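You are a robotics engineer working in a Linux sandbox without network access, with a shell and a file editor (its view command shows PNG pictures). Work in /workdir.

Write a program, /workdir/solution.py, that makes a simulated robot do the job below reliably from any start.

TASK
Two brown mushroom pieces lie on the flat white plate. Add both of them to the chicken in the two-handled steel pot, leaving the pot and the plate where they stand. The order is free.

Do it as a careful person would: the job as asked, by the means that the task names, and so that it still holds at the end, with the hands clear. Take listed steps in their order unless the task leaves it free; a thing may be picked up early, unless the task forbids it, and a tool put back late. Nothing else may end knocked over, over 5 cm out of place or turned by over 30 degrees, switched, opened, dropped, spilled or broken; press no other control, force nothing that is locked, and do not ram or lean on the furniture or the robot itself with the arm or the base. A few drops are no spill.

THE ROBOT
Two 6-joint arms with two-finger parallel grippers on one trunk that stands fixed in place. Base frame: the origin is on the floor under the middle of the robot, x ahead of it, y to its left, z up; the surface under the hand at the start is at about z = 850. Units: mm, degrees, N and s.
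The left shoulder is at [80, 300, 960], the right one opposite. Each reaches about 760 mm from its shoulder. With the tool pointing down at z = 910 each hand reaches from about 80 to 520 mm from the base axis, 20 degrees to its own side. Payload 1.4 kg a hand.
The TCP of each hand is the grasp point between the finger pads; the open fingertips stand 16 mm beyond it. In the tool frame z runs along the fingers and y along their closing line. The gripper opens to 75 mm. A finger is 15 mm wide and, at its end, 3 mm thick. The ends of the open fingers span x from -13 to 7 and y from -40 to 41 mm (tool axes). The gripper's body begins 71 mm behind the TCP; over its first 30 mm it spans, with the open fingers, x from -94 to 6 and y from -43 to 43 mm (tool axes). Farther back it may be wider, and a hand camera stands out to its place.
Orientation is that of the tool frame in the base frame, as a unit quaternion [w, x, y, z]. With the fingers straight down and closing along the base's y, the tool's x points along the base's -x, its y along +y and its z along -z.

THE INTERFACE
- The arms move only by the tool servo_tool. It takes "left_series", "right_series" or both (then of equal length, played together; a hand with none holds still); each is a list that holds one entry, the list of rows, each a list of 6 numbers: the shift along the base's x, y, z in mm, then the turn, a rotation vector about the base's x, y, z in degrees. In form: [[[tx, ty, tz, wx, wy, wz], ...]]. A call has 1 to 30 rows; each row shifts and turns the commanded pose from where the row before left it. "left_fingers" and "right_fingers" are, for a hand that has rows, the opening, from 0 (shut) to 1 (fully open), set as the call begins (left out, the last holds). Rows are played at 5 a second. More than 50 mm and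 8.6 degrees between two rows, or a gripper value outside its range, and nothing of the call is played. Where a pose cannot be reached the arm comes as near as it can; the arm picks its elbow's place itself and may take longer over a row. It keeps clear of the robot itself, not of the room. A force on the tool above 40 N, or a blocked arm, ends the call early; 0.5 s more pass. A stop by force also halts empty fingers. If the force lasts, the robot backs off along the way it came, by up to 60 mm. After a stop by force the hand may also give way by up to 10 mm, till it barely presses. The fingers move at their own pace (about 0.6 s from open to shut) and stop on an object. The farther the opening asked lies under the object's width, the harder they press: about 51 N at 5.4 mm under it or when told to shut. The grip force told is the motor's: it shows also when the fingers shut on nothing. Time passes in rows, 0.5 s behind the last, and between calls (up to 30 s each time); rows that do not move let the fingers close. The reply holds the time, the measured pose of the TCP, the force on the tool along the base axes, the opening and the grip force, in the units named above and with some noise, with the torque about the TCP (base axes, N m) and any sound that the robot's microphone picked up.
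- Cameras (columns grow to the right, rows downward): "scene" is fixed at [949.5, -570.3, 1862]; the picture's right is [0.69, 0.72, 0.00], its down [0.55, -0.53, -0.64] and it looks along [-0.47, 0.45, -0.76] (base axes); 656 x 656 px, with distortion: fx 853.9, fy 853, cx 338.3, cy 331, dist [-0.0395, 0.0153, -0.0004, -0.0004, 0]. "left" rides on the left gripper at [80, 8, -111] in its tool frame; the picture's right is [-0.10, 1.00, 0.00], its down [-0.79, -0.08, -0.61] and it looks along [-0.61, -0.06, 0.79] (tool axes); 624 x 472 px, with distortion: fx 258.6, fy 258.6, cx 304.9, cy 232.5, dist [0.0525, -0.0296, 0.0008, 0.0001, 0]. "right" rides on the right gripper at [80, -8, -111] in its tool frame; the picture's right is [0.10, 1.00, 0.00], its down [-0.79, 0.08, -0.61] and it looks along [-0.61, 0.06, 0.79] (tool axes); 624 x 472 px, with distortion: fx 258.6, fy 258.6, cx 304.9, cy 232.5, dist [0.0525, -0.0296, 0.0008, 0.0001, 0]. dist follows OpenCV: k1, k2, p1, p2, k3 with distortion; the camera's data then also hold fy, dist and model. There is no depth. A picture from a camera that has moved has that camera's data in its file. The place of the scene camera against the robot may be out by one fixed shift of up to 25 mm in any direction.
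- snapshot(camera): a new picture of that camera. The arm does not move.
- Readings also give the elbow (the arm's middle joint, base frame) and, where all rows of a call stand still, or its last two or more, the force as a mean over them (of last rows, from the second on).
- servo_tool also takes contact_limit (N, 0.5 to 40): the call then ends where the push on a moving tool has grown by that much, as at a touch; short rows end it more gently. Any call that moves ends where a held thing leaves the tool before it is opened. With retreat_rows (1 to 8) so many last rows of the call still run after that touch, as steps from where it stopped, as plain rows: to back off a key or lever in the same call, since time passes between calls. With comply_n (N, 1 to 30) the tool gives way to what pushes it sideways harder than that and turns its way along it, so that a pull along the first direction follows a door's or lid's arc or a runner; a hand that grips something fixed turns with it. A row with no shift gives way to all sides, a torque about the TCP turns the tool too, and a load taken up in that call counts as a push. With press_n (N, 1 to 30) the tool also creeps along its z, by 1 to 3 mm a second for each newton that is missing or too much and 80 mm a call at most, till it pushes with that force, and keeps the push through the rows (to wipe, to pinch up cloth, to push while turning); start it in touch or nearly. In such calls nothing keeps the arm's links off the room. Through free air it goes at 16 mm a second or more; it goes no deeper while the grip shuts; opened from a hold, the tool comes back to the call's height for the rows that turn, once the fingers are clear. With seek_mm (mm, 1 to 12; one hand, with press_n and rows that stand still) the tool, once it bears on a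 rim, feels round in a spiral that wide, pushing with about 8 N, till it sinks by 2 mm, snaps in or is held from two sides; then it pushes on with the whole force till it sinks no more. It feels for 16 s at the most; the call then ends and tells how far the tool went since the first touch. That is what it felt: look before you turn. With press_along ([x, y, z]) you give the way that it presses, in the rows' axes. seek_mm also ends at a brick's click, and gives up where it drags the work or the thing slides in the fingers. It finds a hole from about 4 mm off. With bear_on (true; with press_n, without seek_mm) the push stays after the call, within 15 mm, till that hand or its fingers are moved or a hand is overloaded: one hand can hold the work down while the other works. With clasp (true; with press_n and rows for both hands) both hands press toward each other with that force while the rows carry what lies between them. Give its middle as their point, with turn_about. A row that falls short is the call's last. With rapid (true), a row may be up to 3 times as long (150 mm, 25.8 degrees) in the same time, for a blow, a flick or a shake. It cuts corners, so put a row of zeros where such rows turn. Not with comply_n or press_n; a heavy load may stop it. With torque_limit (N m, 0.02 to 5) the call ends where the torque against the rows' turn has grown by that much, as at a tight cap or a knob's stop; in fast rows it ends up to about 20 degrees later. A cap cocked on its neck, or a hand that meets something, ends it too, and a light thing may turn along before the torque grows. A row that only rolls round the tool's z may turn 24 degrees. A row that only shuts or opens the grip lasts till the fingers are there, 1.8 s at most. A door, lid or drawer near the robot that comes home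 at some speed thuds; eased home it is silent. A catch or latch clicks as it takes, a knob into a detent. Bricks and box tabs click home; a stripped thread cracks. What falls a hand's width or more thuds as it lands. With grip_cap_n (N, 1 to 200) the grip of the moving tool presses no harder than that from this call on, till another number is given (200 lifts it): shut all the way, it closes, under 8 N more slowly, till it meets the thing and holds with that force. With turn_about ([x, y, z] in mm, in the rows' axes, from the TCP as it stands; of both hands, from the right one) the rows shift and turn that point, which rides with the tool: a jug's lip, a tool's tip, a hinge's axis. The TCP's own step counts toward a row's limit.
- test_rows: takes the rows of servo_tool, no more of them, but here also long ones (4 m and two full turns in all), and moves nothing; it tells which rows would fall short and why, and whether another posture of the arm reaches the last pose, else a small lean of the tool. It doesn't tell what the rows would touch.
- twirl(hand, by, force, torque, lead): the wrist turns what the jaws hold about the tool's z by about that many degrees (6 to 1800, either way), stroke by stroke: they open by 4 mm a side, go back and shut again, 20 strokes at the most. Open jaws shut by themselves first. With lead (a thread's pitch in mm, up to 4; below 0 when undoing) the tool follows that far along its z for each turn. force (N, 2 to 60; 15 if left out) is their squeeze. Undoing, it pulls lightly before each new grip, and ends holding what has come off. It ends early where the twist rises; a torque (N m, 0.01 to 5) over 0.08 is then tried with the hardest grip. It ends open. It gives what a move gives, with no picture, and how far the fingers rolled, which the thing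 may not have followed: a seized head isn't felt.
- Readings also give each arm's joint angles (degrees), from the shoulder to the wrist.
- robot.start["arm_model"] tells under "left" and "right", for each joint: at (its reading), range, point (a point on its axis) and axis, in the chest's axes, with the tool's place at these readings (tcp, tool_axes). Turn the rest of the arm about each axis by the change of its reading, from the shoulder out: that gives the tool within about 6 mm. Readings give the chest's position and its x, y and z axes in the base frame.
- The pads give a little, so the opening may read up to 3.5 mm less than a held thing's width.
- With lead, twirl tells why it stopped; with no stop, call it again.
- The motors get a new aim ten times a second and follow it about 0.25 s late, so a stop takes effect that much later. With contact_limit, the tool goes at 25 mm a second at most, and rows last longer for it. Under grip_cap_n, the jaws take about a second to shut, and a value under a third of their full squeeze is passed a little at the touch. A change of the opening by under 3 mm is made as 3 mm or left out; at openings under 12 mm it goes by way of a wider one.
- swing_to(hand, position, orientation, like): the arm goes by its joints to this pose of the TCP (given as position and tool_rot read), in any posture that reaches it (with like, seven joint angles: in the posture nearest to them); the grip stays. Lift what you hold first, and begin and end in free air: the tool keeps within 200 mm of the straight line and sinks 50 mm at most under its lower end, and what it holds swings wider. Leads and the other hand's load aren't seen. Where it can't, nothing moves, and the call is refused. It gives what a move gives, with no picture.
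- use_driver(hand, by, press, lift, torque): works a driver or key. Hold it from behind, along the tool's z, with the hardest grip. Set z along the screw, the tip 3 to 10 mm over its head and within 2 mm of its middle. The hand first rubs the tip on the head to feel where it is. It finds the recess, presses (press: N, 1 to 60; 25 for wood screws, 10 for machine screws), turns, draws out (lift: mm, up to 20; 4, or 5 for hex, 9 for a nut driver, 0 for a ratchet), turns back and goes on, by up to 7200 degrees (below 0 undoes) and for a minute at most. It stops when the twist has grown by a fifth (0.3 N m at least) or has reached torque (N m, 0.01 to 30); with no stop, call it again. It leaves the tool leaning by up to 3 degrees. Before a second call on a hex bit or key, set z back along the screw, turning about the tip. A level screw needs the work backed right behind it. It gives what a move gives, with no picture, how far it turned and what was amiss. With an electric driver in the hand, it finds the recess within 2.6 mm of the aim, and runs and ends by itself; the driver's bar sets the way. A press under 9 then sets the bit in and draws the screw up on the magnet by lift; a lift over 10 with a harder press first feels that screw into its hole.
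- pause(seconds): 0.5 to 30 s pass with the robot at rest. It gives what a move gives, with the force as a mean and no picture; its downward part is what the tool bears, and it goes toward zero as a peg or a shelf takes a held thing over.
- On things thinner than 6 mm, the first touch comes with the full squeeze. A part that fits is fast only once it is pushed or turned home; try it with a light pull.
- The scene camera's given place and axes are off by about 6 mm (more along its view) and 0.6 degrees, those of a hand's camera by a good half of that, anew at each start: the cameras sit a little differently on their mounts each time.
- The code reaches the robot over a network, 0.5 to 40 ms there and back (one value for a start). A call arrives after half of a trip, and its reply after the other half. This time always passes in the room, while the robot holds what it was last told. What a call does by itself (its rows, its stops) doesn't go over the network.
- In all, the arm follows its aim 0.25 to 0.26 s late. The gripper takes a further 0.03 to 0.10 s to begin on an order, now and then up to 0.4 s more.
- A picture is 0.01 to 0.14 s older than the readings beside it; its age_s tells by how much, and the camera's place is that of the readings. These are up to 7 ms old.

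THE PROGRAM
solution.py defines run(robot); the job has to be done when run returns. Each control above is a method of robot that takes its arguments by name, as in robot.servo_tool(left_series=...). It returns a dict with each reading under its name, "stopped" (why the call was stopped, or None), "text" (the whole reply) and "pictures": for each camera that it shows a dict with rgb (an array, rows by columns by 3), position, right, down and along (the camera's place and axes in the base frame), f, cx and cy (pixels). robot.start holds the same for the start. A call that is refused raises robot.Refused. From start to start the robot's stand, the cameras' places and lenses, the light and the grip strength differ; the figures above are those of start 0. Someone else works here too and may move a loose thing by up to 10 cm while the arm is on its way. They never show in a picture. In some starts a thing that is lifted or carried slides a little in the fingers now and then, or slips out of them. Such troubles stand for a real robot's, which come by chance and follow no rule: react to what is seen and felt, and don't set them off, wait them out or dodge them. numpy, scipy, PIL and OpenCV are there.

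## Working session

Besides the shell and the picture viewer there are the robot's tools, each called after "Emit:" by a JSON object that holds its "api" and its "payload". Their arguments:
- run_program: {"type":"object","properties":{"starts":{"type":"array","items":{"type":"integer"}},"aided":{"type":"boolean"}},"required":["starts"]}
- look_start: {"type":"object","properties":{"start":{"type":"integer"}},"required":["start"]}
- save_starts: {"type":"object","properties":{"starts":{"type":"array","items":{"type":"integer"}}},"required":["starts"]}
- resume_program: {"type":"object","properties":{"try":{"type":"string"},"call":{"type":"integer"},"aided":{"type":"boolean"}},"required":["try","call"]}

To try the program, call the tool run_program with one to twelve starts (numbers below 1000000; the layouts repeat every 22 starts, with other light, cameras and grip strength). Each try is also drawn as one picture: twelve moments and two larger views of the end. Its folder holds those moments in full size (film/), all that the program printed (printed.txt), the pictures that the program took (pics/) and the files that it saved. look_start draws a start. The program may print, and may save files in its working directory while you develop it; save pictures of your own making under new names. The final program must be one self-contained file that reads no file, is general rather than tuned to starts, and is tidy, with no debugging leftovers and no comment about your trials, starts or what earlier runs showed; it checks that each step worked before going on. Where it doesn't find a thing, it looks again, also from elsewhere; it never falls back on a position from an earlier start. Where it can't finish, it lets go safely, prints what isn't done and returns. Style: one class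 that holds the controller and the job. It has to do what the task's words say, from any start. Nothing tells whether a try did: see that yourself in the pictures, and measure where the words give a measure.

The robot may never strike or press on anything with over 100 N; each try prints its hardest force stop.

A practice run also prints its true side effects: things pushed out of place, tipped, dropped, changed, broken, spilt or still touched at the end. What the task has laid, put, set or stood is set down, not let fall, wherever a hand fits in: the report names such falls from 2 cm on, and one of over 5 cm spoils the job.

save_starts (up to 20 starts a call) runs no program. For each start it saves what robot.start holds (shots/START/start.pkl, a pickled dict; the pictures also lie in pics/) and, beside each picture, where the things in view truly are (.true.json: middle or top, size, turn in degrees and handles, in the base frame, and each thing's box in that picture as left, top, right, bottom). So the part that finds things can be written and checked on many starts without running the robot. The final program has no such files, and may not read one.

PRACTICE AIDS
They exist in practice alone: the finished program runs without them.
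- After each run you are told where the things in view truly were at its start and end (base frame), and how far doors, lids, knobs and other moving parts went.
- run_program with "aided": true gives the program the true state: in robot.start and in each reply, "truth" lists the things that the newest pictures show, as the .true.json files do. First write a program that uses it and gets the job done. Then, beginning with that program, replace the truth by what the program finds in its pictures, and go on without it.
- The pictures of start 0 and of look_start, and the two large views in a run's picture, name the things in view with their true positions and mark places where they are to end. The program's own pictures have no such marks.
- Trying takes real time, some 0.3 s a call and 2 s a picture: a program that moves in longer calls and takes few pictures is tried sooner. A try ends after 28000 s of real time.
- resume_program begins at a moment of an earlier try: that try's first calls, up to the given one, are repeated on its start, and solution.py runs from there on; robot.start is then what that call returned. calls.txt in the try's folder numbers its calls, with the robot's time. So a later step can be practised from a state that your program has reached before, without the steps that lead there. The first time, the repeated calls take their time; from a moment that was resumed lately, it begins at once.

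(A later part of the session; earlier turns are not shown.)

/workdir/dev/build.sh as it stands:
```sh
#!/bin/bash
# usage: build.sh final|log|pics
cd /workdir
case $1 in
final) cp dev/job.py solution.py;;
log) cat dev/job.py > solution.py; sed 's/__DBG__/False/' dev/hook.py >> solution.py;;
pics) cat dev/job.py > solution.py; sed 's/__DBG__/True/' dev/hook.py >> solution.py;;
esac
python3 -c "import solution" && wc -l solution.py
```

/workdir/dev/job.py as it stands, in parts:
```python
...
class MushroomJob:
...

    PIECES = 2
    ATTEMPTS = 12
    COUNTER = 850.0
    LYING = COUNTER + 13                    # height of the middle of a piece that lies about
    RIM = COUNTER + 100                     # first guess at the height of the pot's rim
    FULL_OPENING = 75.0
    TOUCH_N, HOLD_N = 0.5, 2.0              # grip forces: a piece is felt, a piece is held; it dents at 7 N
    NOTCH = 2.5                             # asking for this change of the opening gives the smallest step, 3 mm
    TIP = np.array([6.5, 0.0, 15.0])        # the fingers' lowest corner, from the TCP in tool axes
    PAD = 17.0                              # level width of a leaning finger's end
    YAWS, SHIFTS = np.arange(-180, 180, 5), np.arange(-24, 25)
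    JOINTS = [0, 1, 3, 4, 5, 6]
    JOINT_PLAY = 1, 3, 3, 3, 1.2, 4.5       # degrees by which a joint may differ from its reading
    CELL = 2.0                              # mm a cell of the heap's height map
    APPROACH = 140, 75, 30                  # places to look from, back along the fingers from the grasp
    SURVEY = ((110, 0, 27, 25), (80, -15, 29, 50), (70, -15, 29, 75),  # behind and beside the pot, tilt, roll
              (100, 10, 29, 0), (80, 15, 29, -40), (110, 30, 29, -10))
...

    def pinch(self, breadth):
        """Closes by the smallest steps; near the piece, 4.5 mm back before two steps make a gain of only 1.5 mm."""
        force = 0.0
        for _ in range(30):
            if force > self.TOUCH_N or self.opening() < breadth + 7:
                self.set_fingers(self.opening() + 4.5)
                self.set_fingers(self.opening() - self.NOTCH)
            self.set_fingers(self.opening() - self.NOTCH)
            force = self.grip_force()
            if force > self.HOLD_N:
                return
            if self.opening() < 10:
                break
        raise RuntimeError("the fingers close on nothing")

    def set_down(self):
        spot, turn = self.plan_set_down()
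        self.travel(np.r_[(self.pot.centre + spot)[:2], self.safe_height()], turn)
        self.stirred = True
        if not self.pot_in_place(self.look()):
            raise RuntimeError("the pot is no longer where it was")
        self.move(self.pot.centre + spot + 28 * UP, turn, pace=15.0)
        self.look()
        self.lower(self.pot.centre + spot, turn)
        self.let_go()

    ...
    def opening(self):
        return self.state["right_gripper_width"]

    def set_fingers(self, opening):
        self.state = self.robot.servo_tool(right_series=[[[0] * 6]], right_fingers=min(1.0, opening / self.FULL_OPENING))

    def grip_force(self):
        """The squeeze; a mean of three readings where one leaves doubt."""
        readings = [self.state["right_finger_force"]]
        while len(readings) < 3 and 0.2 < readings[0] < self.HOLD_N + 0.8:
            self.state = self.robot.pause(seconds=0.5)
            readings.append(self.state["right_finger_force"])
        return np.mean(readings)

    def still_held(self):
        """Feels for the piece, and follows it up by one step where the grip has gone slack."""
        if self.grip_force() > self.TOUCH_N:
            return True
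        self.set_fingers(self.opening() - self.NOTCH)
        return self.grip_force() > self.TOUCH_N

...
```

```bash
cd /workdir && grep -h '^PINCH' runs/02[2-4]*/log.txt | awk '{printf "%s/%s ", $7, $9} END {print ""}'; for d in runs/02[2-4]*; do python3 - $d <<'EOF'
import sys,re
L=open(sys.argv[1]+'/log.txt').read().split('\n')
out=[];cur=[]
for l in L:
    m=re.search(r'fingers ([\d.]+) -> ([\d.]+) ([\d.]+)',l)
    if m: cur.append(tuple(map(float,m.groups())))
    elif l.startswith('PINCH'):
        out.append(' '.join(f'{a}>{b}/{c}' for a,b,c in cur if c>0.4)); cur=[]
    elif l.startswith('LOWERED'): cur=[]
print(sys.argv[1][5:], ' || '.join(out))
EOF
done
```

```text
28.2/5.2 12.9/5.0 14.4/3.5 30.7/2.0 13.8/6.5 30.1/2.0 13.3/4.6 30.2/1.8 13.5/4.8 29.7/3.1 13.3/3.3 28.6/4.5 14.1/4.1 30.7/2.0 13.9/3.8 30.2/2.6 30.1/2.5 12.7/5.7 14.0/1.4 28.6/4.0 12.9/4.5 29.9/2.8 29.3/4.9 13.8/4.0 14.7/2.9 29.6/2.5 14.4/3.2 30.4/3.0 14.6/4.0 30.0/3.1 13.4/5.8 28.8/3.9 14.9/2.0 29.2/4.2 14.0/3.4 29.8/3.5 14.4/2.9 29.4/2.6 29.6/2.3 13.1/2.9 13.5/3.2 29.1/4.5 14.1/3.3 29.8/3.3 13.4/5.2 28.8/4.7 28.4/3.2 13.5/2.1 14.6/2.2 29.8/3.8 23.4/3.5 13.4/2.9 
022_start21 30.9>30.3/1.5 32.1>31.3/0.5 29.2>28.2/5.2 || 14.7>14.1/1.0 13.0>12.9/5.0
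022_start22 26.7>25.9/0.6 14.9>14.4/3.5 || 31.5>30.7/1.8
022_start23 13.3>13.8/6.5 || 30.8>30.1/2.1
022_start24 13.4>13.3/4.6 || 50.5>49.7/0.6 30.7>30.2/2.1
022_start25 13.6>13.5/4.8 || 44.9>44.0/0.7 31.9>31.1/0.9 30.0>29.7/3.1
022_start26 13.5>13.3/3.3 || 30.5>29.9/1.7 28.8>28.6/4.5
022_start27 34.1>36.2/0.5 34.1>36.2/0.6 16.0>15.2/0.7 14.1>14.1/4.1 || 31.3>30.9/1.4
022_start28 15.9>15.1/1.0 13.8>13.9/3.8 || 32.4>31.6/0.5 30.7>30.2/2.2
022_start29 32.3>31.6/0.6 30.4>29.8/1.9 || 14.3>13.9/1.7 12.8>12.7/5.7
022_start30 14.7>14.0/1.8 || 30.4>29.7/0.6 28.7>28.6/4.0
023_start23 14.3>14.0/1.1 12.5>12.9/4.5 || 30.4>30.4/1.4 29.7>29.9/2.8
023_start27 32.1>31.7/0.6 31.3>31.0/1.8 30.5>30.2/1.9 28.9>29.3/4.9 || 13.7>13.8/4.0
023_start31 23.6>23.1/0.5 21.7>22.2/0.5 14.7>14.7/2.9 || 35.5>34.8/0.5 30.4>30.2/1.2 29.7>29.6/1.8
023_start32 18.6>17.9/0.9 14.7>14.4/3.2 || 33.0>32.8/0.6 32.2>32.0/1.3 31.4>31.2/1.7 30.6>30.4/3.0
023_start33 14.4>14.6/4.0 || 31.9>31.5/0.7 30.0>30.0/3.1
023_start34 16.7>16.3/0.6 14.8>14.4/1.7 12.9>13.4/5.8 || 30.1>29.8/1.6 28.5>28.8/3.9
023_start35 15.1>14.9/2.5 || 30.5>30.2/0.9 31.7>31.5/0.8 29.0>29.2/4.2
023_start36 13.9>14.0/3.4 || 31.5>31.1/1.1 29.6>29.8/3.5
024_start31 14.5>14.4/2.9 || 29.5>29.4/2.3
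024_start33 34.5>34.0/0.6 30.6>30.2/1.5 29.6>29.6/1.9 || 13.3>13.1/2.7
024_start37 13.5>13.5/3.2 || 30.6>30.2/1.7 28.9>29.1/4.5
024_start38 14.2>14.1/2.5 || 32.5>32.1/0.5 36.6>37.1/0.5 31.7>31.2/0.5 29.7>29.8/3.3
024_start39 15.1>14.6/1.0 13.2>13.4/5.2 || 31.1>30.8/0.6 30.3>30.0/2.2 28.6>28.8/4.7
024_start40 30.2>29.7/0.7 28.2>28.4/3.2 || 14.7>14.2/0.5 13.7>13.5/2.0
024_start41 20.6>21.1/0.7 15.6>15.2/0.6 14.7>14.6/2.4 || 31.3>31.0/1.2 29.5>29.8/3.8
024_start42 30.3>30.0/1.9 24.9>24.6/0.9 23.1>23.4/3.5 || 26.1>25.6/0.5 15.1>14.6/0.7 13.1>13.4/2.9
```

```bash
cd /workdir && cat > solution.py <<'EOF'
import numpy as np
def run(robot):
    last=[robot.start]
    def f(o,**k):
        s=robot.servo_tool(right_series=[[[0]*6]],right_fingers=o/75,**k)
        last[0]=s
        return s['right_gripper_width']
    for cap in (200,1,3,7):
        out=[]
        f(50,grip_cap_n=cap)
        for d in np.arange(1.6,6.05,0.1):
            a=f(50); b=f(a-d)
            out.append(f'{a}-{d:.1f}:{a-b:.1f}')
        print('cap',cap,' '.join(out))
EOF
```

```text
(no output)
```

Emit:
{"api": "resume_program", "payload": {"try": "runs/024_start42", "call": 47}}

```text
start 42: the program ran to its end; ended at 408 s after 364 calls; force stops 0; side effects: none; picture: runs/032_start42/film.png
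truly, at the start (base frame, mm): mushroom piece middle [471.0, 149.0, 863.0], turned -90.0 degrees; mushroom piece middle [468.0, 90.0, 862.0], turned -90.0 degrees; side plate middle [470.0, 120.0, 860.0], turned -90.0 degrees; chicken piece middle [538.0, -167.0, 908.0], turned -98.0 degrees; chicken piece middle [573.0, -193.0, 904.0], turned -151.0 degrees; chicken piece middle [551.0, -152.0, 866.0], turned -69.0 degrees; chicken piece middle [561.0, -141.0, 897.0], turned -84.0 degrees; chicken piece middle [597.0, -161.0, 890.0], turned -140.0 degrees; chicken piece middle [549.0, -104.0, 869.0], turned -114.0 degrees; chicken piece middle [535.0, -94.0, 892.0], turned -123.0 degrees; ginger slice middle [588.0, -128.0, 889.0], turned -93.0 degrees; chicken piece middle [639.0, -200.0, 892.0], turned -156.0 degrees; chicken piece middle [634.0, -191.0, 866.0], turned 20.0 degrees; chicken piece middle [575.0, -104.0, 896.0], turned -60.0 degrees; ginger slice middle [611.0, -138.0, 903.0], turned -1.0 degrees; chicken piece middle [592.0, -114.0, 869.0], turned -128.0 degrees
truly, at the end (base frame, mm): mushroom piece middle [471.0, 149.0, 863.0], turned -90.0 degrees; mushroom piece middle [468.0, 90.0, 862.0], turned -90.0 degrees; side plate middle [470.0, 120.0, 860.0], turned -90.0 degrees; chicken piece middle [566.0, -76.0, 892.0], turned -133.0 degrees; chicken piece middle [535.0, -94.0, 892.0], turned -123.0 degrees; chicken piece middle [586.0, -70.0, 869.0], turned -162.0 degrees; chicken piece middle [595.0, -68.0, 896.0], turned -69.0 degrees; chicken piece middle [549.0, -104.0, 869.0], turned -114.0 degrees; trivet middle [675.0, 150.0, 859.0], turned -90.0 degrees; chicken piece middle [575.0, -104.0, 896.0], turned -60.0 degrees; chicken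 piece middle [636.0, -71.0, 874.0], turned 156.0 degrees; chicken piece middle [615.0, -83.0, 910.0], turned -97.0 degrees; chicken piece middle [592.0, -114.0, 869.0], turned -128.0 degrees; ginger slice middle [588.0, -128.0, 889.0], turned -93.0 degrees; chicken piece middle [561.0, -141.0, 897.0], turned -84.0 degrees; chicken piece middle [650.0, -82.0, 910.0], turned -112.0 degrees
cap 200 49.6-1.6:0.0 49.6-1.7:2.8 49.6-1.8:2.8 49.6-1.9:2.8 49.6-2.0:2.8 49.6-2.1:2.8 49.6-2.2:2.8 49.6-2.3:2.8 49.6-2.4:2.8 49.6-2.5:2.8 49.6-2.6:2.8 49.6-2.7:2.8 49.6-2.8:2.8 49.6-2.9:2.8 49.6-3.0:2.8 49.6-3.1:2.8 49.6-3.2:2.8 49.6-3.3:2.8 49.6-3.4:4.0 49.6-3.5:4.0 49.6-3.6:4.0 49.6-3.7:4.0 49.6-3.8:4.0 49.6-3.9:4.0 49.6-4.0:4.0 49.6-4.1:4.0 49.6-4.2:4.0 49.6-4.3:4.0 49.6-4.4:4.8 49.6-4.5:4.8 49.6-4.6:4.8 49.6-4.7:4.8 49.6-4.8:4.8 49.6-4.9:4.8 49.6-5.0:4.8 49.6-5.1:4.8 49.6-5.2:4.8 49.6-5.3:4.8 49.6-5.4:6.0 49.6-5.5:6.0 49.6-5.6:6.0 49.6-5.7:6.0 49.6-5.8:6.0 49.6-5.9:6.0 49.6-6.0:6.0
cap 1 49.6-1.6:2.8 49.6-1.7:4.0 49.6-1.8:0.8 50.2-1.9:4.0 50.2-2.0:4.2 49.8-2.1:3.0 49.8-2.2:4.0 49.8-2.3:4.0 49.8-2.4:4.0 49.8-2.5:4.0 49.8-2.6:4.0 49.8-2.7:4.0 49.8-2.8:3.0 49.8-2.9:4.0 49.8-3.0:3.0 49.8-3.1:3.0 49.8-3.2:4.0 49.8-3.3:4.0 49.8-3.4:4.0 49.8-3.5:4.0 49.8-3.6:4.0 49.8-3.7:4.0 49.8-3.8:4.0 49.8-3.9:4.0 49.8-4.0:4.0 49.8-4.1:4.0 49.8-4.2:4.0 49.8-4.3:4.0 49.8-4.4:6.0 49.8-4.5:5.8 50.0-4.6:4.0 50.0-4.7:4.0 50.0-4.8:7.0 50.0-4.9:7.0 50.0-5.0:7.0 50.0-5.1:6.0 50.0-5.2:7.0 50.0-5.3:7.0 50.0-5.4:7.0 50.0-5.5:7.0 50.0-5.6:6.0 50.0-5.7:7.0 50.0-5.8:6.0 50.0-5.9:7.0 50.0-6.0:7.0
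cap 3 50.0-1.6:1.0 49.0-1.7:3.0 50.0-1.8:3.0 50.0-1.9:3.0 50.0-2.0:1.0 49.0-2.1:1.0 51.0-2.2:4.0 50.0-2.3:4.0 50.0-2.4:4.0 50.0-2.5:3.0 50.0-2.6:4.0 50.0-2.7:4.0 50.0-2.8:4.0 50.0-2.9:4.0 50.0-3.0:4.0 50.0-3.1:4.0 50.0-3.2:4.0 50.0-3.3:4.0 50.0-3.4:4.0 50.0-3.5:4.0 50.0-3.6:4.0 50.0-3.7:4.0 50.0-3.8:4.0 50.0-3.9:4.0 50.0-4.0:4.0 50.0-4.1:4.0 50.0-4.2:4.0 50.0-4.3:4.0 50.0-4.4:4.0 50.0-4.5:4.0 50.0-4.6:4.0 50.0-4.7:4.0 50.0-4.8:4.0 50.0-4.9:4.0 50.0-5.0:6.0 50.0-5.1:6.0 50.0-5.2:7.0 50.0-5.3:6.0 50.0-5.4:7.0 50.0-5.5:7.0 50.0-5.6:7.0 50.0-5.7:7.0 50.0-5.8:7.0 50.0-5.9:7.0 50.0-6.0:7.0
cap 7 50.0-1.6:0.0 50.0-1.7:0.0 50.0-1.8:0.0 50.0-1.9:1.0 49.0-2.0:1.0 51.0-2.1:4.0 50.0-2.2:4.0 50.0-2.3:4.0 50.0-2.4:3.0 50.0-2.5:4.0 50.0-2.6:4.0 50.0-2.7:3.0 50.0-2.8:4.0 50.0-2.9:4.0 50.0-3.0:4.0 50.0-3.1:4.0 50.0-3.2:4.0 50.0-3.3:4.0 50.0-3.4:4.0 50.0-3.5:3.0 50.0-3.6:4.0 50.0-3.7:4.0 50.0-3.8:4.0 50.0-3.9:3.0 50.0-4.0:4.0 50.0-4.1:4.0 50.0-4.2:4.0 50.0-4.3:4.0 50.0-4.4:4.0 50.0-4.5:4.0 50.0-4.6:4.0 50.0-4.7:4.0 50.0-4.8:4.0 50.0-4.9:6.0 50.0-5.0:4.0 50.0-5.1:4.0 50.0-5.2:4.0 50.0-5.3:4.0 50.0-5.4:4.0 50.0-5.5:6.0 50.0-5.6:6.0 50.0-5.7:4.0 50.0-5.8:7.0 50.0-5.9:7.0 50.0-6.0:6.0
```

```bash
cd /workdir && cat > solution.py <<'EOF'
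import numpy as np
def run(robot):
    last=[robot.start]
    def f(d):
        s=robot.servo_tool(right_series=[[[0]*6]],right_fingers=(last[0]['right_gripper_width']+d)/75)
        last[0]=s
        return s['right_gripper_width'],s['right_finger_force']
    for hold,count in ((1.6,24),(3.0,10),(4.0,6)):
      out=[]
      for n in range(count):
        seq=[]
        for k in range(8):
            a=f(5); b=f(-2.5); c=f(-2.5)
            if c[1]>0.4: seq.append(f'{b[0]}>{c[0]}/{c[1]}')
            if c[1]>hold: break
        out.append(' '.join(seq[-2:]))
        if c[1]<hold: print(' | '.join(out)); return
        f(3)
      print(hold,' | '.join(out))
EOF
```

```text
(no output)
```

Emit:
{"api": "resume_program", "payload": {"try": "runs/024_start42", "call": 47}}

```text
start 42: the program ran to its end; ended at 529 s after 466 calls; force stops 0; side effects: mushroom broken; mushroom is still touched; picture: runs/033_start42/film.png
truly, at the start (base frame, mm): mushroom piece middle [471.0, 149.0, 863.0], turned -90.0 degrees; mushroom piece middle [468.0, 90.0, 862.0], turned -90.0 degrees; side plate middle [470.0, 120.0, 860.0], turned -90.0 degrees; chicken piece middle [538.0, -167.0, 908.0], turned -98.0 degrees; chicken piece middle [573.0, -193.0, 904.0], turned -151.0 degrees; chicken piece middle [551.0, -152.0, 866.0], turned -69.0 degrees; chicken piece middle [561.0, -141.0, 897.0], turned -84.0 degrees; chicken piece middle [597.0, -161.0, 890.0], turned -140.0 degrees; chicken piece middle [549.0, -104.0, 869.0], turned -114.0 degrees; chicken piece middle [535.0, -94.0, 892.0], turned -123.0 degrees; ginger slice middle [588.0, -128.0, 889.0], turned -93.0 degrees; chicken piece middle [639.0, -200.0, 892.0], turned -156.0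 degrees; chicken piece middle [634.0, -191.0, 866.0], turned 20.0 degrees; chicken piece middle [575.0, -104.0, 896.0], turned -60.0 degrees; ginger slice middle [611.0, -138.0, 903.0], turned -1.0 degrees; chicken piece middle [592.0, -114.0, 869.0], turned -128.0 degrees
truly, at the end (base frame, mm): mushroom piece middle [471.0, 149.0, 863.0], turned -90.0 degrees; mushroom piece middle [472.0, 90.0, 862.0], turned -82.0 degrees; side plate middle [470.0, 120.0, 860.0], turned -90.0 degrees; chicken piece middle [566.0, -76.0, 892.0], turned -133.0 degrees; chicken piece middle [535.0, -94.0, 892.0], turned -123.0 degrees; chicken piece middle [586.0, -70.0, 869.0], turned -162.0 degrees; chicken piece middle [595.0, -68.0, 896.0], turned -69.0 degrees; chicken piece middle [549.0, -104.0, 869.0], turned -114.0 degrees; trivet middle [675.0, 150.0, 859.0], turned -90.0 degrees; chicken piece middle [575.0, -104.0, 896.0], turned -60.0 degrees; chicken piece middle [636.0, -71.0, 874.0], turned 156.0 degrees; chicken piece middle [615.0, -83.0, 910.0], turned -97.0 degrees; chicken piece middle [592.0, -114.0, 869.0], turned -128.0 degrees; ginger slice middle [588.0, -128.0, 889.0], turned -93.0 degrees; chicken piece middle [561.0, -141.0, 897.0], turned -84.0 degrees; chicken piece middle [650.0, -82.0, 910.0], turned -112.0 degrees
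1.6 32.8>30.0/1.3 32.0>29.6/2.5 | 32.8>30.0/1.6 32.0>29.6/2.8 | 32.8>30.0/1.4 32.0>29.6/2.8 | 32.8>30.2/2.2 | 33.2>30.6/1.3 32.6>30.0/2.4 | 33.2>30.4/1.3 32.4>30.0/2.7 | 34.0>31.2/0.5 33.2>30.4/1.8 | 33.6>30.8/1.6 32.8>30.0/2.1 | 33.2>30.4/1.6 32.4>30.0/2.3 | 33.2>30.4/1.4 32.4>29.8/2.9 | 33.2>30.4/1.5 32.4>29.8/2.8 | 33.0>30.4/1.3 32.2>29.8/2.4 | 33.0>30.4/1.6 32.4>29.8/2.7 | 33.0>30.4/1.5 32.4>29.8/2.9 | 33.8>31.0/1.1 33.0>30.4/1.8 | 33.6>30.8/0.7 32.8>30.0/2.0 | 33.2>30.4/1.9 | 33.6>30.8/1.1 32.8>30.4/1.9 | 33.4>30.6/1.2 32.6>30.0/2.6 | 33.2>30.4/1.2 32.4>30.0/2.1 | 33.2>30.4/1.1 32.4>30.0/2.7 | 33.2>30.4/1.6 32.4>30.0/2.6 | 34.0>31.2/1.0 33.2>30.4/1.8 | 33.6>30.8/1.2 32.8>30.0/2.4
3.0 32.6>30.0/1.9 32.0>29.6/3.3 | 33.0>30.4/2.1 32.2>29.8/3.1 | 32.4>30.0/2.9 32.0>29.6/3.8 | 32.2>29.8/2.6 31.8>29.2/5.1 | 32.6>30.0/2.4 32.0>29.2/3.8 | 32.8>30.2/2.5 32.2>29.8/3.3 | 32.4>30.0/2.7 32.0>29.2/5.6 | 32.6>30.0/2.8 32.0>29.4/4.3 | 32.8>30.4/3.0 32.2>29.8/3.4 | 32.6>30.0/2.1 32.2>29.2/5.6
33.6>30.8/1.9 32.8>30.4/2.5
```

```bash
cd /workdir && grep -n -B4 -A6 '34.1 -> 36.2' runs/022_start27/log.txt | cut -c1-90 | head -24; cat > solution.py <<'EOF'
import numpy as np
def run(robot):
    last=[robot.start]
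    def f(d):
        s=robot.servo_tool(right_series=[[[0]*6]],right_fingers=(last[0]['right_gripper_width']+d)/75)
        last[0]=s
        return s['right_gripper_width'],s['right_finger_force']
    def notch():
        a=last[0]['right_gripper_width']
        for d in (1.8,2.0,2.2,2.5):
            c=f(-d)
            if c[0]<a-1: return c+(d,)
    for hold,count in ((3.0,14),(4.0,14),(5.0,6)):
      out=[]
      for n in range(count):
        seq=[]
        for k in range(8):
            a=f(5); b=notch(); c=notch()
            if c[1]>0.4: seq.append(f'{b[0]}-{c[2]}>{c[0]}/{c[1]}')
            if c[1]>hold: break
        out.append(' '.join(seq[-2:]))
        if c[1]<=hold: print(hold,' | '.join(out),'BROKE'); return
        f(2.5)
      print(hold,' | '.join(out))
EOF
```

```text
38-  t47.2 move [468.4 146.9 860. ] [80.4 38.7 -0.4] miss [0.1 0.5 2.9] [0.2 0.1 0.1] F [0
39-  t48.6 move [468.4 146.9 860. ] [80.4 38.8 -0.2] miss [0.6 1.1 1.5] [-0.  -0.2 -0.1] F
40-LOWERED open [0.6 1.1 1.5] [5.3 2.9 4. ] 36.2 0.5 early 0.0
41-PRE est [3.7 1.  1.5] seen at est height [1.  1.  1.5] at tip+6 [-11.6   0.3   6. ] 14 
42:  t49.5 fingers 34.1 -> 36.2 0.5 tip [469.1 148.  861.5]
43:  t52.3 fingers 34.1 -> 36.2 0.0 tip [469.  148.  861.5]
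44:  t53.0 fingers 34.1 -> 36.2 0.0 tip [469.  148.  861.5]
45:  t53.7 fingers 34.1 -> 36.2 0.2 tip [469.  148.  861.5]
46:  t54.5 fingers 34.1 -> 36.2 0.6 tip [469.  148.  861.5]
47:  t57.3 fingers 34.1 -> 36.2 0.0 tip [469.  148.1 861.5]
48:  t58.0 fingers 34.1 -> 36.2 0.1 tip [469.1 148.1 861.5]
49:  t58.8 fingers 34.1 -> 36.2 0.0 tip [469.1 148.1 861.5]
50:  t59.5 fingers 34.1 -> 36.2 0.2 tip [469.1 148.1 861.5]
51:  t60.3 fingers 34.1 -> 36.2 0.1 tip [469.1 148.1 861.6]
52:  t61.0 fingers 34.1 -> 36.2 0.0 tip [469.1 148.1 861.6]
53:  t61.8 fingers 34.1 -> 36.2 0.1 tip [469.1 148.1 861.6]
54:  t62.5 fingers 34.1 -> 36.2 0.1 tip [469.1 148.1 861.6]
55:  t63.2 fingers 34.1 -> 36.2 0.0 tip [469.1 148.1 861.6]
56:  t64.0 fingers 34.1 -> 36.2 0.0 tip [469.1 148.1 861.6]
57:  t64.7 fingers 34.1 -> 36.2 0.1 tip [469.1 148.2 861.5]
58:  t65.5 fingers 34.1 -> 36.2 0.1 tip [469.1 148.3 861.5]
59:  t66.2 fingers 34.1 -> 36.2 0.0 tip [469.1 148.3 861.5]
60:  t67.0 fingers 34.1 -> 36.2 0.1 tip [469.1 148.3 861.5]
61:  t67.7 fingers 34.1 -> 36.2 0.1 tip [469.1 148.3 861.5]
```

Emit:
{"api": "resume_program", "payload": {"try": "runs/024_start42", "call": 47}}

```text
start 42: the program ran to its end; ended at 763 s after 768 calls; force stops 0; side effects: mushroom is still touched; picture: runs/034_start42/film.png
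truly, at the start (base frame, mm): mushroom piece middle [471.0, 149.0, 863.0], turned -90.0 degrees; mushroom piece middle [468.0, 90.0, 862.0], turned -90.0 degrees; side plate middle [470.0, 120.0, 860.0], turned -90.0 degrees; chicken piece middle [538.0, -167.0, 908.0], turned -98.0 degrees; chicken piece middle [573.0, -193.0, 904.0], turned -151.0 degrees; chicken piece middle [551.0, -152.0, 866.0], turned -69.0 degrees; chicken piece middle [561.0, -141.0, 897.0], turned -84.0 degrees; chicken piece middle [597.0, -161.0, 890.0], turned -140.0 degrees; chicken piece middle [549.0, -104.0, 869.0], turned -114.0 degrees; chicken piece middle [535.0, -94.0, 892.0], turned -123.0 degrees; ginger slice middle [588.0, -128.0, 889.0], turned -93.0 degrees; chicken piece middle [639.0, -200.0, 892.0], turned -156.0 degrees; chicken piece middle [634.0, -191.0, 866.0], turned 20.0 degrees; chicken piece middle [575.0, -104.0, 896.0], turned -60.0 degrees; ginger slice middle [611.0, -138.0, 903.0], turned -1.0 degrees; chicken piece middle [592.0, -114.0, 869.0], turned -128.0 degrees
truly, at the end (base frame, mm): mushroom piece middle [471.0, 150.0, 863.0], turned -90.0 degrees; mushroom piece middle [474.0, 89.0, 862.0], turned -78.0 degrees; side plate middle [470.0, 121.0, 860.0], turned -90.0 degrees; chicken piece middle [566.0, -76.0, 892.0], turned -133.0 degrees; chicken piece middle [535.0, -94.0, 892.0], turned -123.0 degrees; chicken piece middle [586.0, -70.0, 869.0], turned -162.0 degrees; chicken piece middle [595.0, -68.0, 896.0], turned -69.0 degrees; chicken piece middle [549.0, -104.0, 869.0], turned -114.0 degrees; trivet middle [675.0, 150.0, 859.0], turned -90.0 degrees; chicken piece middle [575.0, -104.0, 896.0], turned -60.0 degrees; chicken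 piece middle [636.0, -71.0, 874.0], turned 156.0 degrees; chicken piece middle [615.0, -83.0, 910.0], turned -97.0 degrees; chicken piece middle [592.0, -114.0, 869.0], turned -128.0 degrees; ginger slice middle [588.0, -128.0, 889.0], turned -93.0 degrees; chicken piece middle [561.0, -141.0, 897.0], turned -84.0 degrees; chicken piece middle [650.0, -82.0, 910.0], turned -112.0 degrees
3.0 32.0-1.8>29.6/2.3 31.6-1.8>29.2/3.1 | 32.4-1.8>29.8/2.6 31.8-1.8>29.6/3.1 | 32.0-1.8>29.6/2.5 31.6-1.8>29.4/3.8 | 32.8-2.2>30.0/1.7 32.0-1.8>29.6/3.4 | 32.2-1.8>29.8/2.4 31.8-1.8>29.6/3.1 | 32.8-1.8>30.2/2.0 32.2-1.8>29.8/3.3 | 32.8-1.8>30.4/2.0 32.2-1.8>29.8/3.2 | 33.0-2.2>30.4/1.7 32.2-1.8>29.8/3.2 | 32.4-2.5>29.8/2.1 31.8-1.8>29.6/3.3 | 32.8-1.8>30.2/1.6 32.2-1.8>29.8/3.7 | 32.2-1.8>29.8/2.4 31.8-1.8>29.6/3.5 | 32.8-1.8>30.2/1.8 32.2-2.2>29.8/3.4 | 32.2-1.8>29.8/2.7 31.8-1.8>29.6/3.4 | 32.2-1.8>29.8/3.0 31.8-2.2>29.6/4.0
4.0 31.6-1.8>29.2/3.7 31.4-1.8>29.2/4.2 | 31.6-1.8>29.6/3.8 31.6-1.8>29.4/4.1 | 31.8-1.8>29.6/3.5 31.6-1.8>29.4/4.3 | 31.8-1.8>29.6/3.2 31.6-1.8>29.4/4.1 | 31.8-1.8>29.6/3.8 31.6-1.8>29.6/4.4 | 31.8-1.8>29.6/4.0 31.6-1.8>29.6/4.1 | 32.0-1.8>29.8/3.8 31.8-1.8>29.6/4.4 | 32.0-1.8>29.8/3.9 31.8-1.8>29.8/4.7 | 32.2-1.8>30.0/3.7 32.2-1.8>30.0/4.6 | 32.8-1.8>30.4/3.8 32.6-1.8>30.4/4.5 | 32.6-1.8>30.4/4.0 32.4-1.8>30.4/4.3 | 32.8-1.8>30.4/3.5 32.6-1.8>30.4/4.3 | 32.4-1.8>30.4/4.0 32.4-1.8>30.2/4.6 | 32.8-1.8>30.4/3.4 32.6-1.8>30.4/4.1
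5.0 32.4-1.8>30.4/4.2 32.4-1.8>30.2/4.0 BROKE
```

```bash
cd /workdir && cp dev/job.py dev/job_v5.py && python3 - <<'EOF'
p='dev/job.py'; s=open(p).read()
s=s.replace('''    NOTCH = 2.5                             # asking for this change of the opening gives the smallest step, 3 mm
''','')
old=s[s.index('    def pinch(self, breadth):'):s.index('    def set_down(self):')]
new='''    def pinch(self, breadth):
        """Closes notch by notch; near the piece, 5 mm back before two notches make a gain of only 1 mm."""
        force = 0.0
        for _ in range(40):
            if force > self.TOUCH_N or self.opening() < breadth + 7:
                self.set_fingers(self.opening() + 5)
                self.close_a_notch()
            self.close_a_notch()
            force = self.grip_force()
            if force > self.HOLD_N:
                return
            if self.opening() < 10:
                break
        raise RuntimeError("the fingers close on nothing")

'''
s=s.replace(old,new)
s=s.replace('''    def grip_force(self):''','''    def close_a_notch(self):
        """The smallest step, 3 mm. It asks for the least that moves the fingers: short of their aim they squeeze on."""
        start = self.opening()
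        for change in (1.8, 2.0, 2.2, 2.5, 3.0):
            self.set_fingers(start - change)
            if self.opening() < start - 1.0:
                break

    def grip_force(self):''')
s=s.replace('''        """Feels for the piece, and follows it up by one step where the grip has gone slack."""''','''        """Feels for the piece, and follows it up by a notch where the grip has gone slack."""''')
s=s.replace('''        self.set_fingers(self.opening() - self.NOTCH)
        return self.grip_force() > self.TOUCH_N''','''        self.close_a_notch()
        return self.grip_force() > self.TOUCH_N''')
open(p,'w').write(s)
EOF
grep -n NOTCH dev/job.py; awk 'length>120 {print FILENAME": "FNR": "length}' dev/job.py; sed -n '/def error_prior/,/return np.linalg.inv/p' dev/job.py; dev/build.sh log
```

```text
dev/job.py: 290: 121
dev/job.py: 338: 122
dev/job.py: 427: 121
dev/job.py: 639: 121
dev/job.py: 691: 124
dev/job.py: 754: 126
dev/job.py: 862: 125
    def error_prior(self):
        """How the pictures' pose errors hang together: by the joints, by like postures, and a little not at all."""
        count = len(self.views)
        by_joint = np.vstack([view.by_joint for view in self.views])
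        posture = np.array([np.r_[view.read_tip / 200, view.read_turn.ravel() / 1.5] for view in self.views])
        near = np.exp(-0.5 * ((posture[:, None] - posture) ** 2).sum(2))
        spread = by_joint @ self.joint_spread @ by_joint.T
        spread += np.kron(near, np.diag(np.repeat([2.0, 0.005], 3) ** 2))
        spread += np.kron(np.eye(count), np.diag(np.repeat([0.9, 0.0025], 3) ** 2))
        return np.linalg.inv(spread), by_joint
944 solution.py
```

Emit:
{"api": "run_program", "payload": {"starts": [42,43,44,45,46,47,48,49]}}

```text
start 42: the program ran to its end; ended at 281 s after 225 calls; force stops 0; side effects: none; picture: runs/035_start42/film.png
truly, at the start (base frame, mm): mushroom piece middle [471.0, 149.0, 863.0], turned -90.0 degrees; mushroom piece middle [468.0, 90.0, 862.0], turned -90.0 degrees; side plate middle [470.0, 120.0, 860.0], turned -90.0 degrees; chicken piece middle [538.0, -167.0, 908.0], turned -98.0 degrees; chicken piece middle [573.0, -193.0, 904.0], turned -151.0 degrees; chicken piece middle [551.0, -152.0, 866.0], turned -69.0 degrees; chicken piece middle [561.0, -141.0, 897.0], turned -84.0 degrees; chicken piece middle [597.0, -161.0, 890.0], turned -140.0 degrees; chicken piece middle [549.0, -104.0, 869.0], turned -114.0 degrees; chicken piece middle [535.0, -94.0, 892.0], turned -123.0 degrees; ginger slice middle [588.0, -128.0, 889.0], turned -93.0 degrees; chicken piece middle [639.0, -200.0, 892.0], turned -156.0 degrees; chicken piece middle [634.0, -191.0, 866.0], turned 20.0 degrees; chicken piece middle [575.0, -104.0, 896.0], turned -60.0 degrees; ginger slice middle [611.0, -138.0, 903.0], turned -1.0 degrees; chicken piece middle [592.0, -114.0, 869.0], turned -128.0 degrees
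truly, at the end (base frame, mm): mushroom piece middle [581.0, -95.0, 913.0], turned -141.0 degrees; mushroom piece middle [602.0, -163.0, 916.0], turned -81.0 degrees; chicken piece middle [538.0, -167.0, 906.0], turned -95.0 degrees; chicken piece middle [535.0, -94.0, 892.0], turned -123.0 degrees; chicken piece middle [561.0, -141.0, 897.0], turned -84.0 degrees; chicken piece middle [549.0, -104.0, 869.0], turned -114.0 degrees; chicken piece middle [551.0, -152.0, 866.0], turned -69.0 degrees; chicken piece middle [566.0, -76.0, 892.0], turned -133.0 degrees; chicken piece middle [575.0, -104.0, 896.0], turned -60.0 degrees; chicken piece middle [573.0, -193.0, 904.0], turned -151.0 degrees; ginger slice middle [588.0, -128.0, 888.0], turned -94.0 degrees; chicken piece middle [595.0, -68.0, 896.0], turned -69.0 degrees; chicken piece middle [597.0, -162.0, 890.0], turned -140.0 degrees; chicken piece middle [592.0, -114.0, 869.0], turned -128.0 degrees; ginger slice middle [611.0, -138.0, 903.0], turned -1.0 degrees; steel pot middle [610.0, -130.0, 901.0], turned -90.0 degrees
Both mushroom pieces are in the pot.

start 43: the program ran to its end; ended at 257 s after 202 calls; force stops 0; side effects: none; picture: runs/035_start43/film.png
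truly, at the start (base frame, mm): mushroom piece middle [471.0, 149.0, 863.0], turned -90.0 degrees; mushroom piece middle [468.0, 90.0, 862.0], turned -90.0 degrees; chicken piece middle [538.0, -167.0, 908.0], turned -98.0 degrees; side plate middle [470.0, 120.0, 860.0], turned -90.0 degrees; chicken piece middle [561.0, -141.0, 897.0], turned -84.0 degrees; chicken piece middle [597.0, -161.0, 890.0], turned -140.0 degrees; chicken piece middle [549.0, -104.0, 869.0], turned -114.0 degrees; ginger slice middle [588.0, -128.0, 889.0], turned -93.0 degrees; chicken piece middle [639.0, -200.0, 892.0], turned -156.0 degrees; chicken piece middle [575.0, -104.0, 896.0], turned -60.0 degrees; ginger slice middle [611.0, -138.0, 903.0], turned -1.0 degrees; chicken piece middle [592.0, -114.0, 869.0], turned -128.0 degrees; steel pot middle [610.0, -130.0, 901.0], turned -90.0 degrees; chicken piece middle [566.0, -76.0, 892.0], turned -133.0 degrees; chicken piece middle [640.0, -155.0, 880.0], turned -133.0 degrees; chicken piece middle [625.0, -120.0, 897.0], turned -18.0 degrees
truly, at the end (base frame, mm): mushroom piece middle [574.0, -119.0, 903.0], turned 166.0 degrees; mushroom piece middle [590.0, -139.0, 908.0], turned -96.0 degrees; chicken piece middle [538.0, -167.0, 907.0], turned -97.0 degrees; chicken piece middle [561.0, -141.0, 897.0], turned -84.0 degrees; chicken piece middle [549.0, -104.0, 869.0], turned -114.0 degrees; chicken piece middle [566.0, -76.0, 892.0], turned -133.0 degrees; chicken piece middle [575.0, -103.0, 896.0], turned -60.0 degrees; chicken piece middle [573.0, -193.0, 904.0], turned -151.0 degrees; ginger slice middle [588.0, -128.0, 888.0], turned -94.0 degrees; chicken piece middle [595.0, -68.0, 896.0], turned -69.0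 degrees; chicken piece middle [597.0, -161.0, 890.0], turned -140.0 degrees; ginger slice middle [612.0, -138.0, 903.0], turned -3.0 degrees; steel pot middle [610.0, -130.0, 901.0], turned -90.0 degrees; chicken piece middle [615.0, -83.0, 910.0], turned -97.0 degrees; chicken piece middle [625.0, -120.0, 897.0], turned -18.0 degrees; side plate middle [470.0, 120.0, 860.0], turned -90.0 degrees
truly, parts that move: right ring key slides from 0 (shut) to 2 (open) mm: -0 at the start, -0 to -0 on the way, -0 at the end; hob plus key slides from 0 (shut) to 2 (open) mm: -0 at the start, -0 to -0 on the way, -0 at the end; left food cupboard door turns from 0 (shut) to 108 (open) degrees: 0 at the start, 0 to 0 on the way, 0 at the end
Both mushroom pieces are in the pot.

start 44: the program ran to its end; ended at 263 s after 212 calls; force stops 0; side effects: none; picture: runs/035_start44/film.png
truly, at the start (base frame, mm): mushroom piece middle [421.0, 149.0, 863.0], turned -90.0 degrees; pot top [560.0, -130.0, 854.0], turned -90.0 degrees; mushroom piece middle [418.0, 90.0, 862.0], turned -90.0 degrees; chicken piece middle [488.0, -167.0, 908.0], turned -98.0 degrees; chicken piece middle [523.0, -193.0, 904.0], turned -151.0 degrees; chicken piece middle [534.0, -191.0, 865.0], turned -24.0 degrees; side plate middle [420.0, 120.0, 860.0], turned -90.0 degrees; chicken piece middle [511.0, -141.0, 897.0], turned -84.0 degrees; chicken piece middle [547.0, -161.0, 890.0], turned -140.0 degrees; chicken piece middle [589.0, -200.0, 892.0], turned -156.0 degrees; chicken piece middle [499.0, -104.0, 869.0], turned -114.0 degrees; ginger slice middle [538.0, -128.0, 889.0], turned -93.0 degrees; chicken piece middle [485.0, -94.0, 892.0], turned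 -123.0 degrees; ginger slice middle [561.0, -138.0, 903.0], turned -1.0 degrees; chicken piece middle [542.0, -114.0, 869.0], turned -128.0 degrees; steel pot middle [560.0, -130.0, 901.0], turned -90.0 degrees
truly, at the end (base frame, mm): mushroom piece middle [549.0, -164.0, 913.0], turned -178.0 degrees; pot top [560.0, -130.0, 854.0], turned -90.0 degrees; mushroom piece middle [534.0, -127.0, 909.0], turned -92.0 degrees; chicken piece middle [485.0, -94.0, 892.0], turned -124.0 degrees; chicken piece middle [488.0, -167.0, 906.0], turned -95.0 degrees; chicken piece middle [511.0, -141.0, 897.0], turned -84.0 degrees; chicken piece middle [499.0, -104.0, 869.0], turned -114.0 degrees; chicken piece middle [515.0, -76.0, 892.0], turned -133.0 degrees; chicken piece middle [525.0, -103.0, 895.0], turned -60.0 degrees; chicken piece middle [523.0, -193.0, 904.0], turned -151.0 degrees; ginger slice middle [538.0, -129.0, 886.0], turned -95.0 degrees; chicken piece middle [545.0, -68.0, 896.0], turned -68.0 degrees; chicken piece middle [535.0, -70.0, 869.0], turned -162.0 degrees; chicken piece middle [547.0, -162.0, 890.0], turned -140.0 degrees; ginger slice middle [561.0, -138.0, 903.0], turned -1.0 degrees; chicken piece middle [565.0, -83.0, 910.0], turned -98.0 degrees
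Both mushroom pieces are in the pot.

start 45: the program ran to its end; ended at 273 s after 217 calls; force stops 0; side effects: none; picture: runs/035_start45/film.png
truly, at the start (base frame, mm): mushroom piece middle [471.0, 99.0, 863.0], turned -90.0 degrees; pot top [610.0, -180.0, 854.0], turned -90.0 degrees; mushroom piece middle [468.0, 40.0, 862.0], turned -90.0 degrees; chicken piece middle [538.0, -217.0, 908.0], turned -98.0 degrees; chicken piece middle [573.0, -243.0, 904.0], turned -151.0 degrees; chicken piece middle [561.0, -191.0, 897.0], turned -84.0 degrees; chicken piece middle [535.0, -144.0, 892.0], turned -123.0 degrees; chicken piece middle [549.0, -154.0, 869.0], turned -114.0 degrees; chicken piece middle [597.0, -211.0, 890.0], turned -140.0 degrees; ginger slice middle [588.0, -178.0, 889.0], turned -93.0 degrees; chicken piece middle [575.0, -154.0, 896.0], turned -60.0 degrees; chicken piece middle [592.0, -164.0, 869.0], turned -128.0 degrees; side plate middle [470.0, 70.0, 860.0], turned -90.0 degrees; ginger slice middle [611.0, -188.0, 903.0], turned -1.0 degrees; chicken piece middle [566.0, -126.0, 892.0], turned -133.0 degrees; steel pot middle [610.0, -180.0, 901.0], turned -90.0 degrees
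truly, at the end (base frame, mm): mushroom piece middle [576.0, -174.0, 902.0], turned 163.0 degrees; pot top [610.0, -180.0, 854.0], turned -90.0 degrees; mushroom piece middle [601.0, -208.0, 915.0], turned -86.0 degrees; chicken piece middle [535.0, -144.0, 892.0], turned -124.0 degrees; chicken piece middle [538.0, -217.0, 906.0], turned -95.0 degrees; chicken piece middle [549.0, -154.0, 869.0], turned -114.0 degrees; chicken piece middle [561.0, -191.0, 897.0], turned -84.0 degrees; chicken piece middle [566.0, -126.0, 892.0], turned -133.0 degrees; chicken piece middle [575.0, -153.0, 895.0], turned -60.0 degrees; chicken piece middle [573.0, -243.0, 904.0], turned -151.0 degrees; ginger slice middle [588.0, -179.0, 886.0], turned -95.0 degrees; chicken piece middle [595.0, -118.0, 896.0], turned -68.0 degrees; chicken piece middle [586.0, -120.0, 869.0], turned -162.0 degrees; chicken piece middle [592.0, -164.0, 869.0], turned -128.0 degrees; chicken piece middle [597.0, -212.0, 890.0], turned -140.0 degrees; ginger slice middle [611.0, -188.0, 903.0], turned -1.0 degrees
Both mushroom pieces are in the pot.

start 46: the program ran to its end; ended at 283 s after 238 calls; force stops 0; side effects: none; picture: runs/035_start46/film.png
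truly, at the start (base frame, mm): mushroom piece middle [471.0, 149.0, 863.0], turned -90.0 degrees; pot top [610.0, -130.0, 854.0], turned -90.0 degrees; mushroom piece middle [468.0, 90.0, 862.0], turned -90.0 degrees; side plate middle [470.0, 120.0, 860.0], turned -90.0 degrees; chicken piece middle [538.0, -167.0, 908.0], turned -98.0 degrees; chicken piece middle [573.0, -193.0, 904.0], turned -151.0 degrees; chicken piece middle [584.0, -191.0, 865.0], turned -24.0 degrees; chicken piece middle [561.0, -141.0, 897.0], turned -84.0 degrees; chicken piece middle [597.0, -161.0, 890.0], turned -140.0 degrees; chicken piece middle [535.0, -94.0, 892.0], turned -123.0 degrees; chicken piece middle [549.0, -104.0, 869.0], turned -114.0 degrees; ginger slice middle [588.0, -128.0, 889.0], turned -93.0 degrees; chicken piece middle [639.0, -200.0, 892.0], turned -156.0 degrees; chicken piece middle [575.0, -104.0, 896.0], turned -60.0 degrees; chicken piece middle [592.0, -114.0, 869.0], turned -128.0 degrees; ginger slice middle [611.0, -138.0, 903.0], turned -1.0 degrees
truly, at the end (base frame, mm): mushroom piece middle [589.0, -137.0, 910.0], turned -137.0 degrees; pot top [610.0, -130.0, 854.0], turned -90.0 degrees; mushroom piece middle [576.0, -103.0, 914.0], turned -80.0 degrees; chicken piece middle [538.0, -167.0, 907.0], turned -95.0 degrees; chicken piece middle [535.0, -94.0, 892.0], turned -123.0 degrees; chicken piece middle [561.0, -141.0, 897.0], turned -84.0 degrees; chicken piece middle [549.0, -104.0, 869.0], turned -114.0 degrees; chicken piece middle [566.0, -76.0, 892.0], turned -133.0 degrees; chicken piece middle [575.0, -103.0, 896.0], turned -60.0 degrees; chicken piece middle [573.0, -193.0, 904.0], turned -151.0 degrees; ginger slice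 middle [588.0, -128.0, 888.0], turned -94.0 degrees; chicken piece middle [597.0, -161.0, 890.0], turned -140.0 degrees; chicken piece middle [595.0, -68.0, 896.0], turned -69.0 degrees; chicken piece middle [584.0, -191.0, 865.0], turned -24.0 degrees; chicken piece middle [586.0, -70.0, 869.0], turned -162.0 degrees; ginger slice middle [611.0, -138.0, 903.0], turned -1.0 degrees
Both mushroom pieces are in the pot.

start 47: the program ran to its end; ended at 288 s after 244 calls; force stops 0; side effects: none; picture: runs/035_start47/film.png
truly, at the start (base frame, mm): mushroom piece middle [421.0, 149.0, 863.0], turned -90.0 degrees; mushroom piece middle [418.0, 90.0, 862.0], turned -90.0 degrees; chicken piece middle [488.0, -167.0, 908.0], turned -98.0 degrees; chicken piece middle [523.0, -193.0, 904.0], turned -151.0 degrees; side plate middle [420.0, 120.0, 860.0], turned -90.0 degrees; chicken piece middle [511.0, -141.0, 897.0], turned -84.0 degrees; chicken piece middle [547.0, -161.0, 890.0], turned -140.0 degrees; chicken piece middle [499.0, -104.0, 869.0], turned -114.0 degrees; ginger slice middle [538.0, -128.0, 889.0], turned -93.0 degrees; chicken piece middle [485.0, -94.0, 892.0], turned -123.0 degrees; ginger slice middle [561.0, -138.0, 903.0], turned -1.0 degrees; chicken piece middle [542.0, -114.0, 869.0], turned -128.0 degrees; steel pot middle [560.0, -130.0, 901.0], turned -90.0 degrees; chicken piece middle [574.0, -140.0, 869.0], turned 51.0 degrees; chicken piece middle [525.0, -104.0, 896.0], turned -60.0 degrees; chicken piece middle [590.0, -155.0, 880.0], turned -133.0 degrees
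truly, at the end (base frame, mm): mushroom piece middle [542.0, -139.0, 910.0], turned -143.0 degrees; mushroom piece middle [536.0, -103.0, 912.0], turned -79.0 degrees; chicken piece middle [485.0, -94.0, 892.0], turned -123.0 degrees; chicken piece middle [488.0, -167.0, 907.0], turned -95.0 degrees; chicken piece middle [511.0, -141.0, 897.0], turned -84.0 degrees; chicken piece middle [499.0, -104.0, 869.0], turned -114.0 degrees; chicken piece middle [516.0, -76.0, 892.0], turned -133.0 degrees; chicken piece middle [525.0, -104.0, 896.0], turned -60.0 degrees; chicken piece middle [523.0, -193.0, 904.0], turned -151.0 degrees; chicken piece middle [545.0, -68.0, 896.0], turned -68.0 degrees; chicken piece middle [547.0, -162.0, 890.0], turned -140.0 degrees; ginger slice middle [561.0, -138.0, 903.0], turned -1.0 degrees; chicken piece middle [565.0, -83.0, 910.0], turned -97.0 degrees; steel pot middle [560.0, -130.0, 901.0], turned -90.0 degrees; chicken piece middle [575.0, -120.0, 897.0], turned -17.0 degrees; chicken piece middle [574.0, -140.0, 869.0], turned 51.0 degrees
Both mushroom pieces are in the pot.

start 48: the program ran to its end; ended at 288 s after 245 calls; force stops 0; side effects: none; picture: runs/035_start48/film.png
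truly, at the start (base frame, mm): mushroom piece middle [471.0, 99.0, 863.0], turned -90.0 degrees; mushroom piece middle [468.0, 40.0, 862.0], turned -90.0 degrees; chicken piece middle [575.0, -154.0, 896.0], turned -60.0 degrees; side plate middle [470.0, 70.0, 860.0], turned -90.0 degrees; chicken piece middle [566.0, -126.0, 892.0], turned -133.0 degrees; chicken piece middle [639.0, -250.0, 892.0], turned -156.0 degrees; steel pot middle [610.0, -180.0, 901.0], turned -90.0 degrees; chicken piece middle [640.0, -205.0, 880.0], turned -133.0 degrees; chicken piece middle [625.0, -170.0, 897.0], turned -18.0 degrees; chicken piece middle [595.0, -118.0, 896.0], turned -69.0 degrees; chicken piece middle [615.0, -133.0, 910.0], turned -97.0 degrees; chicken piece middle [669.0, -227.0, 879.0], turned -75.0 degrees; chicken piece middle [673.0, -207.0, 866.0], turned 64.0 degrees; right ring key middle [662.0, 430.0, 856.0], slid to -0.0 (shut 0.0, open 2.0); chicken piece middle [667.0, -182.0, 895.0], turned -37.0 degrees; chicken piece middle [636.0, -121.0, 874.0], turned 156.0 degrees
truly, at the end (base frame, mm): mushroom piece middle [590.0, -146.0, 912.0], turned -162.0 degrees; mushroom piece middle [603.0, -210.0, 915.0], turned -87.0 degrees; chicken piece middle [535.0, -144.0, 892.0], turned -124.0 degrees; chicken piece middle [538.0, -217.0, 906.0], turned -95.0 degrees; chicken piece middle [549.0, -154.0, 869.0], turned -114.0 degrees; chicken piece middle [561.0, -191.0, 897.0], turned -84.0 degrees; chicken piece middle [566.0, -126.0, 892.0], turned -133.0 degrees; chicken piece middle [575.0, -153.0, 895.0], turned -60.0 degrees; chicken piece middle [573.0, -243.0, 903.0], turned -151.0 degrees; ginger slice middle [588.0, -178.0, 888.0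], turned -94.0 degrees; chicken piece middle [595.0, -118.0, 896.0], turned -69.0 degrees; chicken piece middle [592.0, -164.0, 869.0], turned -128.0 degrees; chicken piece middle [597.0, -212.0, 890.0], turned -140.0 degrees; ginger slice middle [611.0, -188.0, 903.0], turned -1.0 degrees; chicken piece middle [615.0, -133.0, 910.0], turned -97.0 degrees; steel pot middle [610.0, -180.0, 901.0], turned -90.0 degrees
truly, parts that move: right ring key slides from 0 (shut) to 2 (open) mm: -0 at the start, -0 to -0 on the way, -0 at the end; hob plus key slides from 0 (shut) to 2 (open) mm: -0 at the start, -0 to -0 on the way, -0 at the end
Both mushroom pieces are in the pot.

start 49: the program ran to its end; ended at 303 s after 258 calls; force stops 0; side effects: none; picture: runs/035_start49/film.png
truly, at the start (base frame, mm): mushroom piece middle [471.0, 149.0, 863.0], turned -90.0 degrees; mushroom piece middle [468.0, 90.0, 862.0], turned -90.0 degrees; side plate middle [470.0, 120.0, 860.0], turned -90.0 degrees; chicken piece middle [597.0, -161.0, 890.0], turned -140.0 degrees; chicken piece middle [639.0, -200.0, 892.0], turned -156.0 degrees; chicken piece middle [575.0, -104.0, 896.0], turned -60.0 degrees; ginger slice middle [611.0, -138.0, 903.0], turned -1.0 degrees; steel pot middle [610.0, -130.0, 901.0], turned -90.0 degrees; chicken piece middle [566.0, -76.0, 892.0], turned -133.0 degrees; chicken piece middle [640.0, -155.0, 880.0], turned -133.0 degrees; chicken piece middle [625.0, -120.0, 897.0], turned -18.0 degrees; chicken piece middle [669.0, -177.0, 879.0], turned -75.0 degrees; chicken piece middle [595.0, -68.0, 896.0], turned -69.0 degrees; chicken piece middle [615.0, -83.0, 910.0], turned -97.0 degrees; chicken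 piece middle [673.0, -157.0, 866.0], turned 64.0 degrees; trivet middle [675.0, 150.0, 859.0], turned -90.0 degrees
truly, at the end (base frame, mm): mushroom piece middle [573.0, -122.0, 903.0], turned 166.0 degrees; mushroom piece middle [603.0, -163.0, 916.0], turned -85.0 degrees; chicken piece middle [538.0, -167.0, 907.0], turned -95.0 degrees; chicken piece middle [561.0, -141.0, 897.0], turned -84.0 degrees; chicken piece middle [549.0, -104.0, 869.0], turned -114.0 degrees; chicken piece middle [566.0, -76.0, 892.0], turned -133.0 degrees; chicken piece middle [575.0, -103.0, 896.0], turned -60.0 degrees; chicken piece middle [573.0, -193.0, 904.0], turned -151.0 degrees; ginger slice middle [588.0, -128.0, 888.0], turned -94.0 degrees; chicken piece middle [595.0, -68.0, 896.0], turned -69.0 degrees; chicken piece middle [597.0, -161.0, 890.0], turned -140.0 degrees; ginger slice middle [611.0, -138.0, 903.0], turned -1.0 degrees; steel pot middle [610.0, -130.0, 901.0], turned -90.0 degrees; chicken piece middle [615.0, -83.0, 910.0], turned -97.0 degrees; chicken piece middle [625.0, -120.0, 897.0], turned -18.0 degrees; side plate middle [470.0, 120.0, 860.0], turned -90.0 degrees
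truly, parts that move: right ring key slides from 0 (shut) to 2 (open) mm: -0 at the start, -0 to -0 on the way, -0 at the end; hob plus key slides from 0 (shut) to 2 (open) mm: -0 at the start, -0 to -0 on the way, -0 at the end; left food cupboard door turns from 0 (shut) to 108 (open) degrees: 0 at the start, 0 to 0 on the way, 0 at the end
Both mushroom pieces are in the pot.
```

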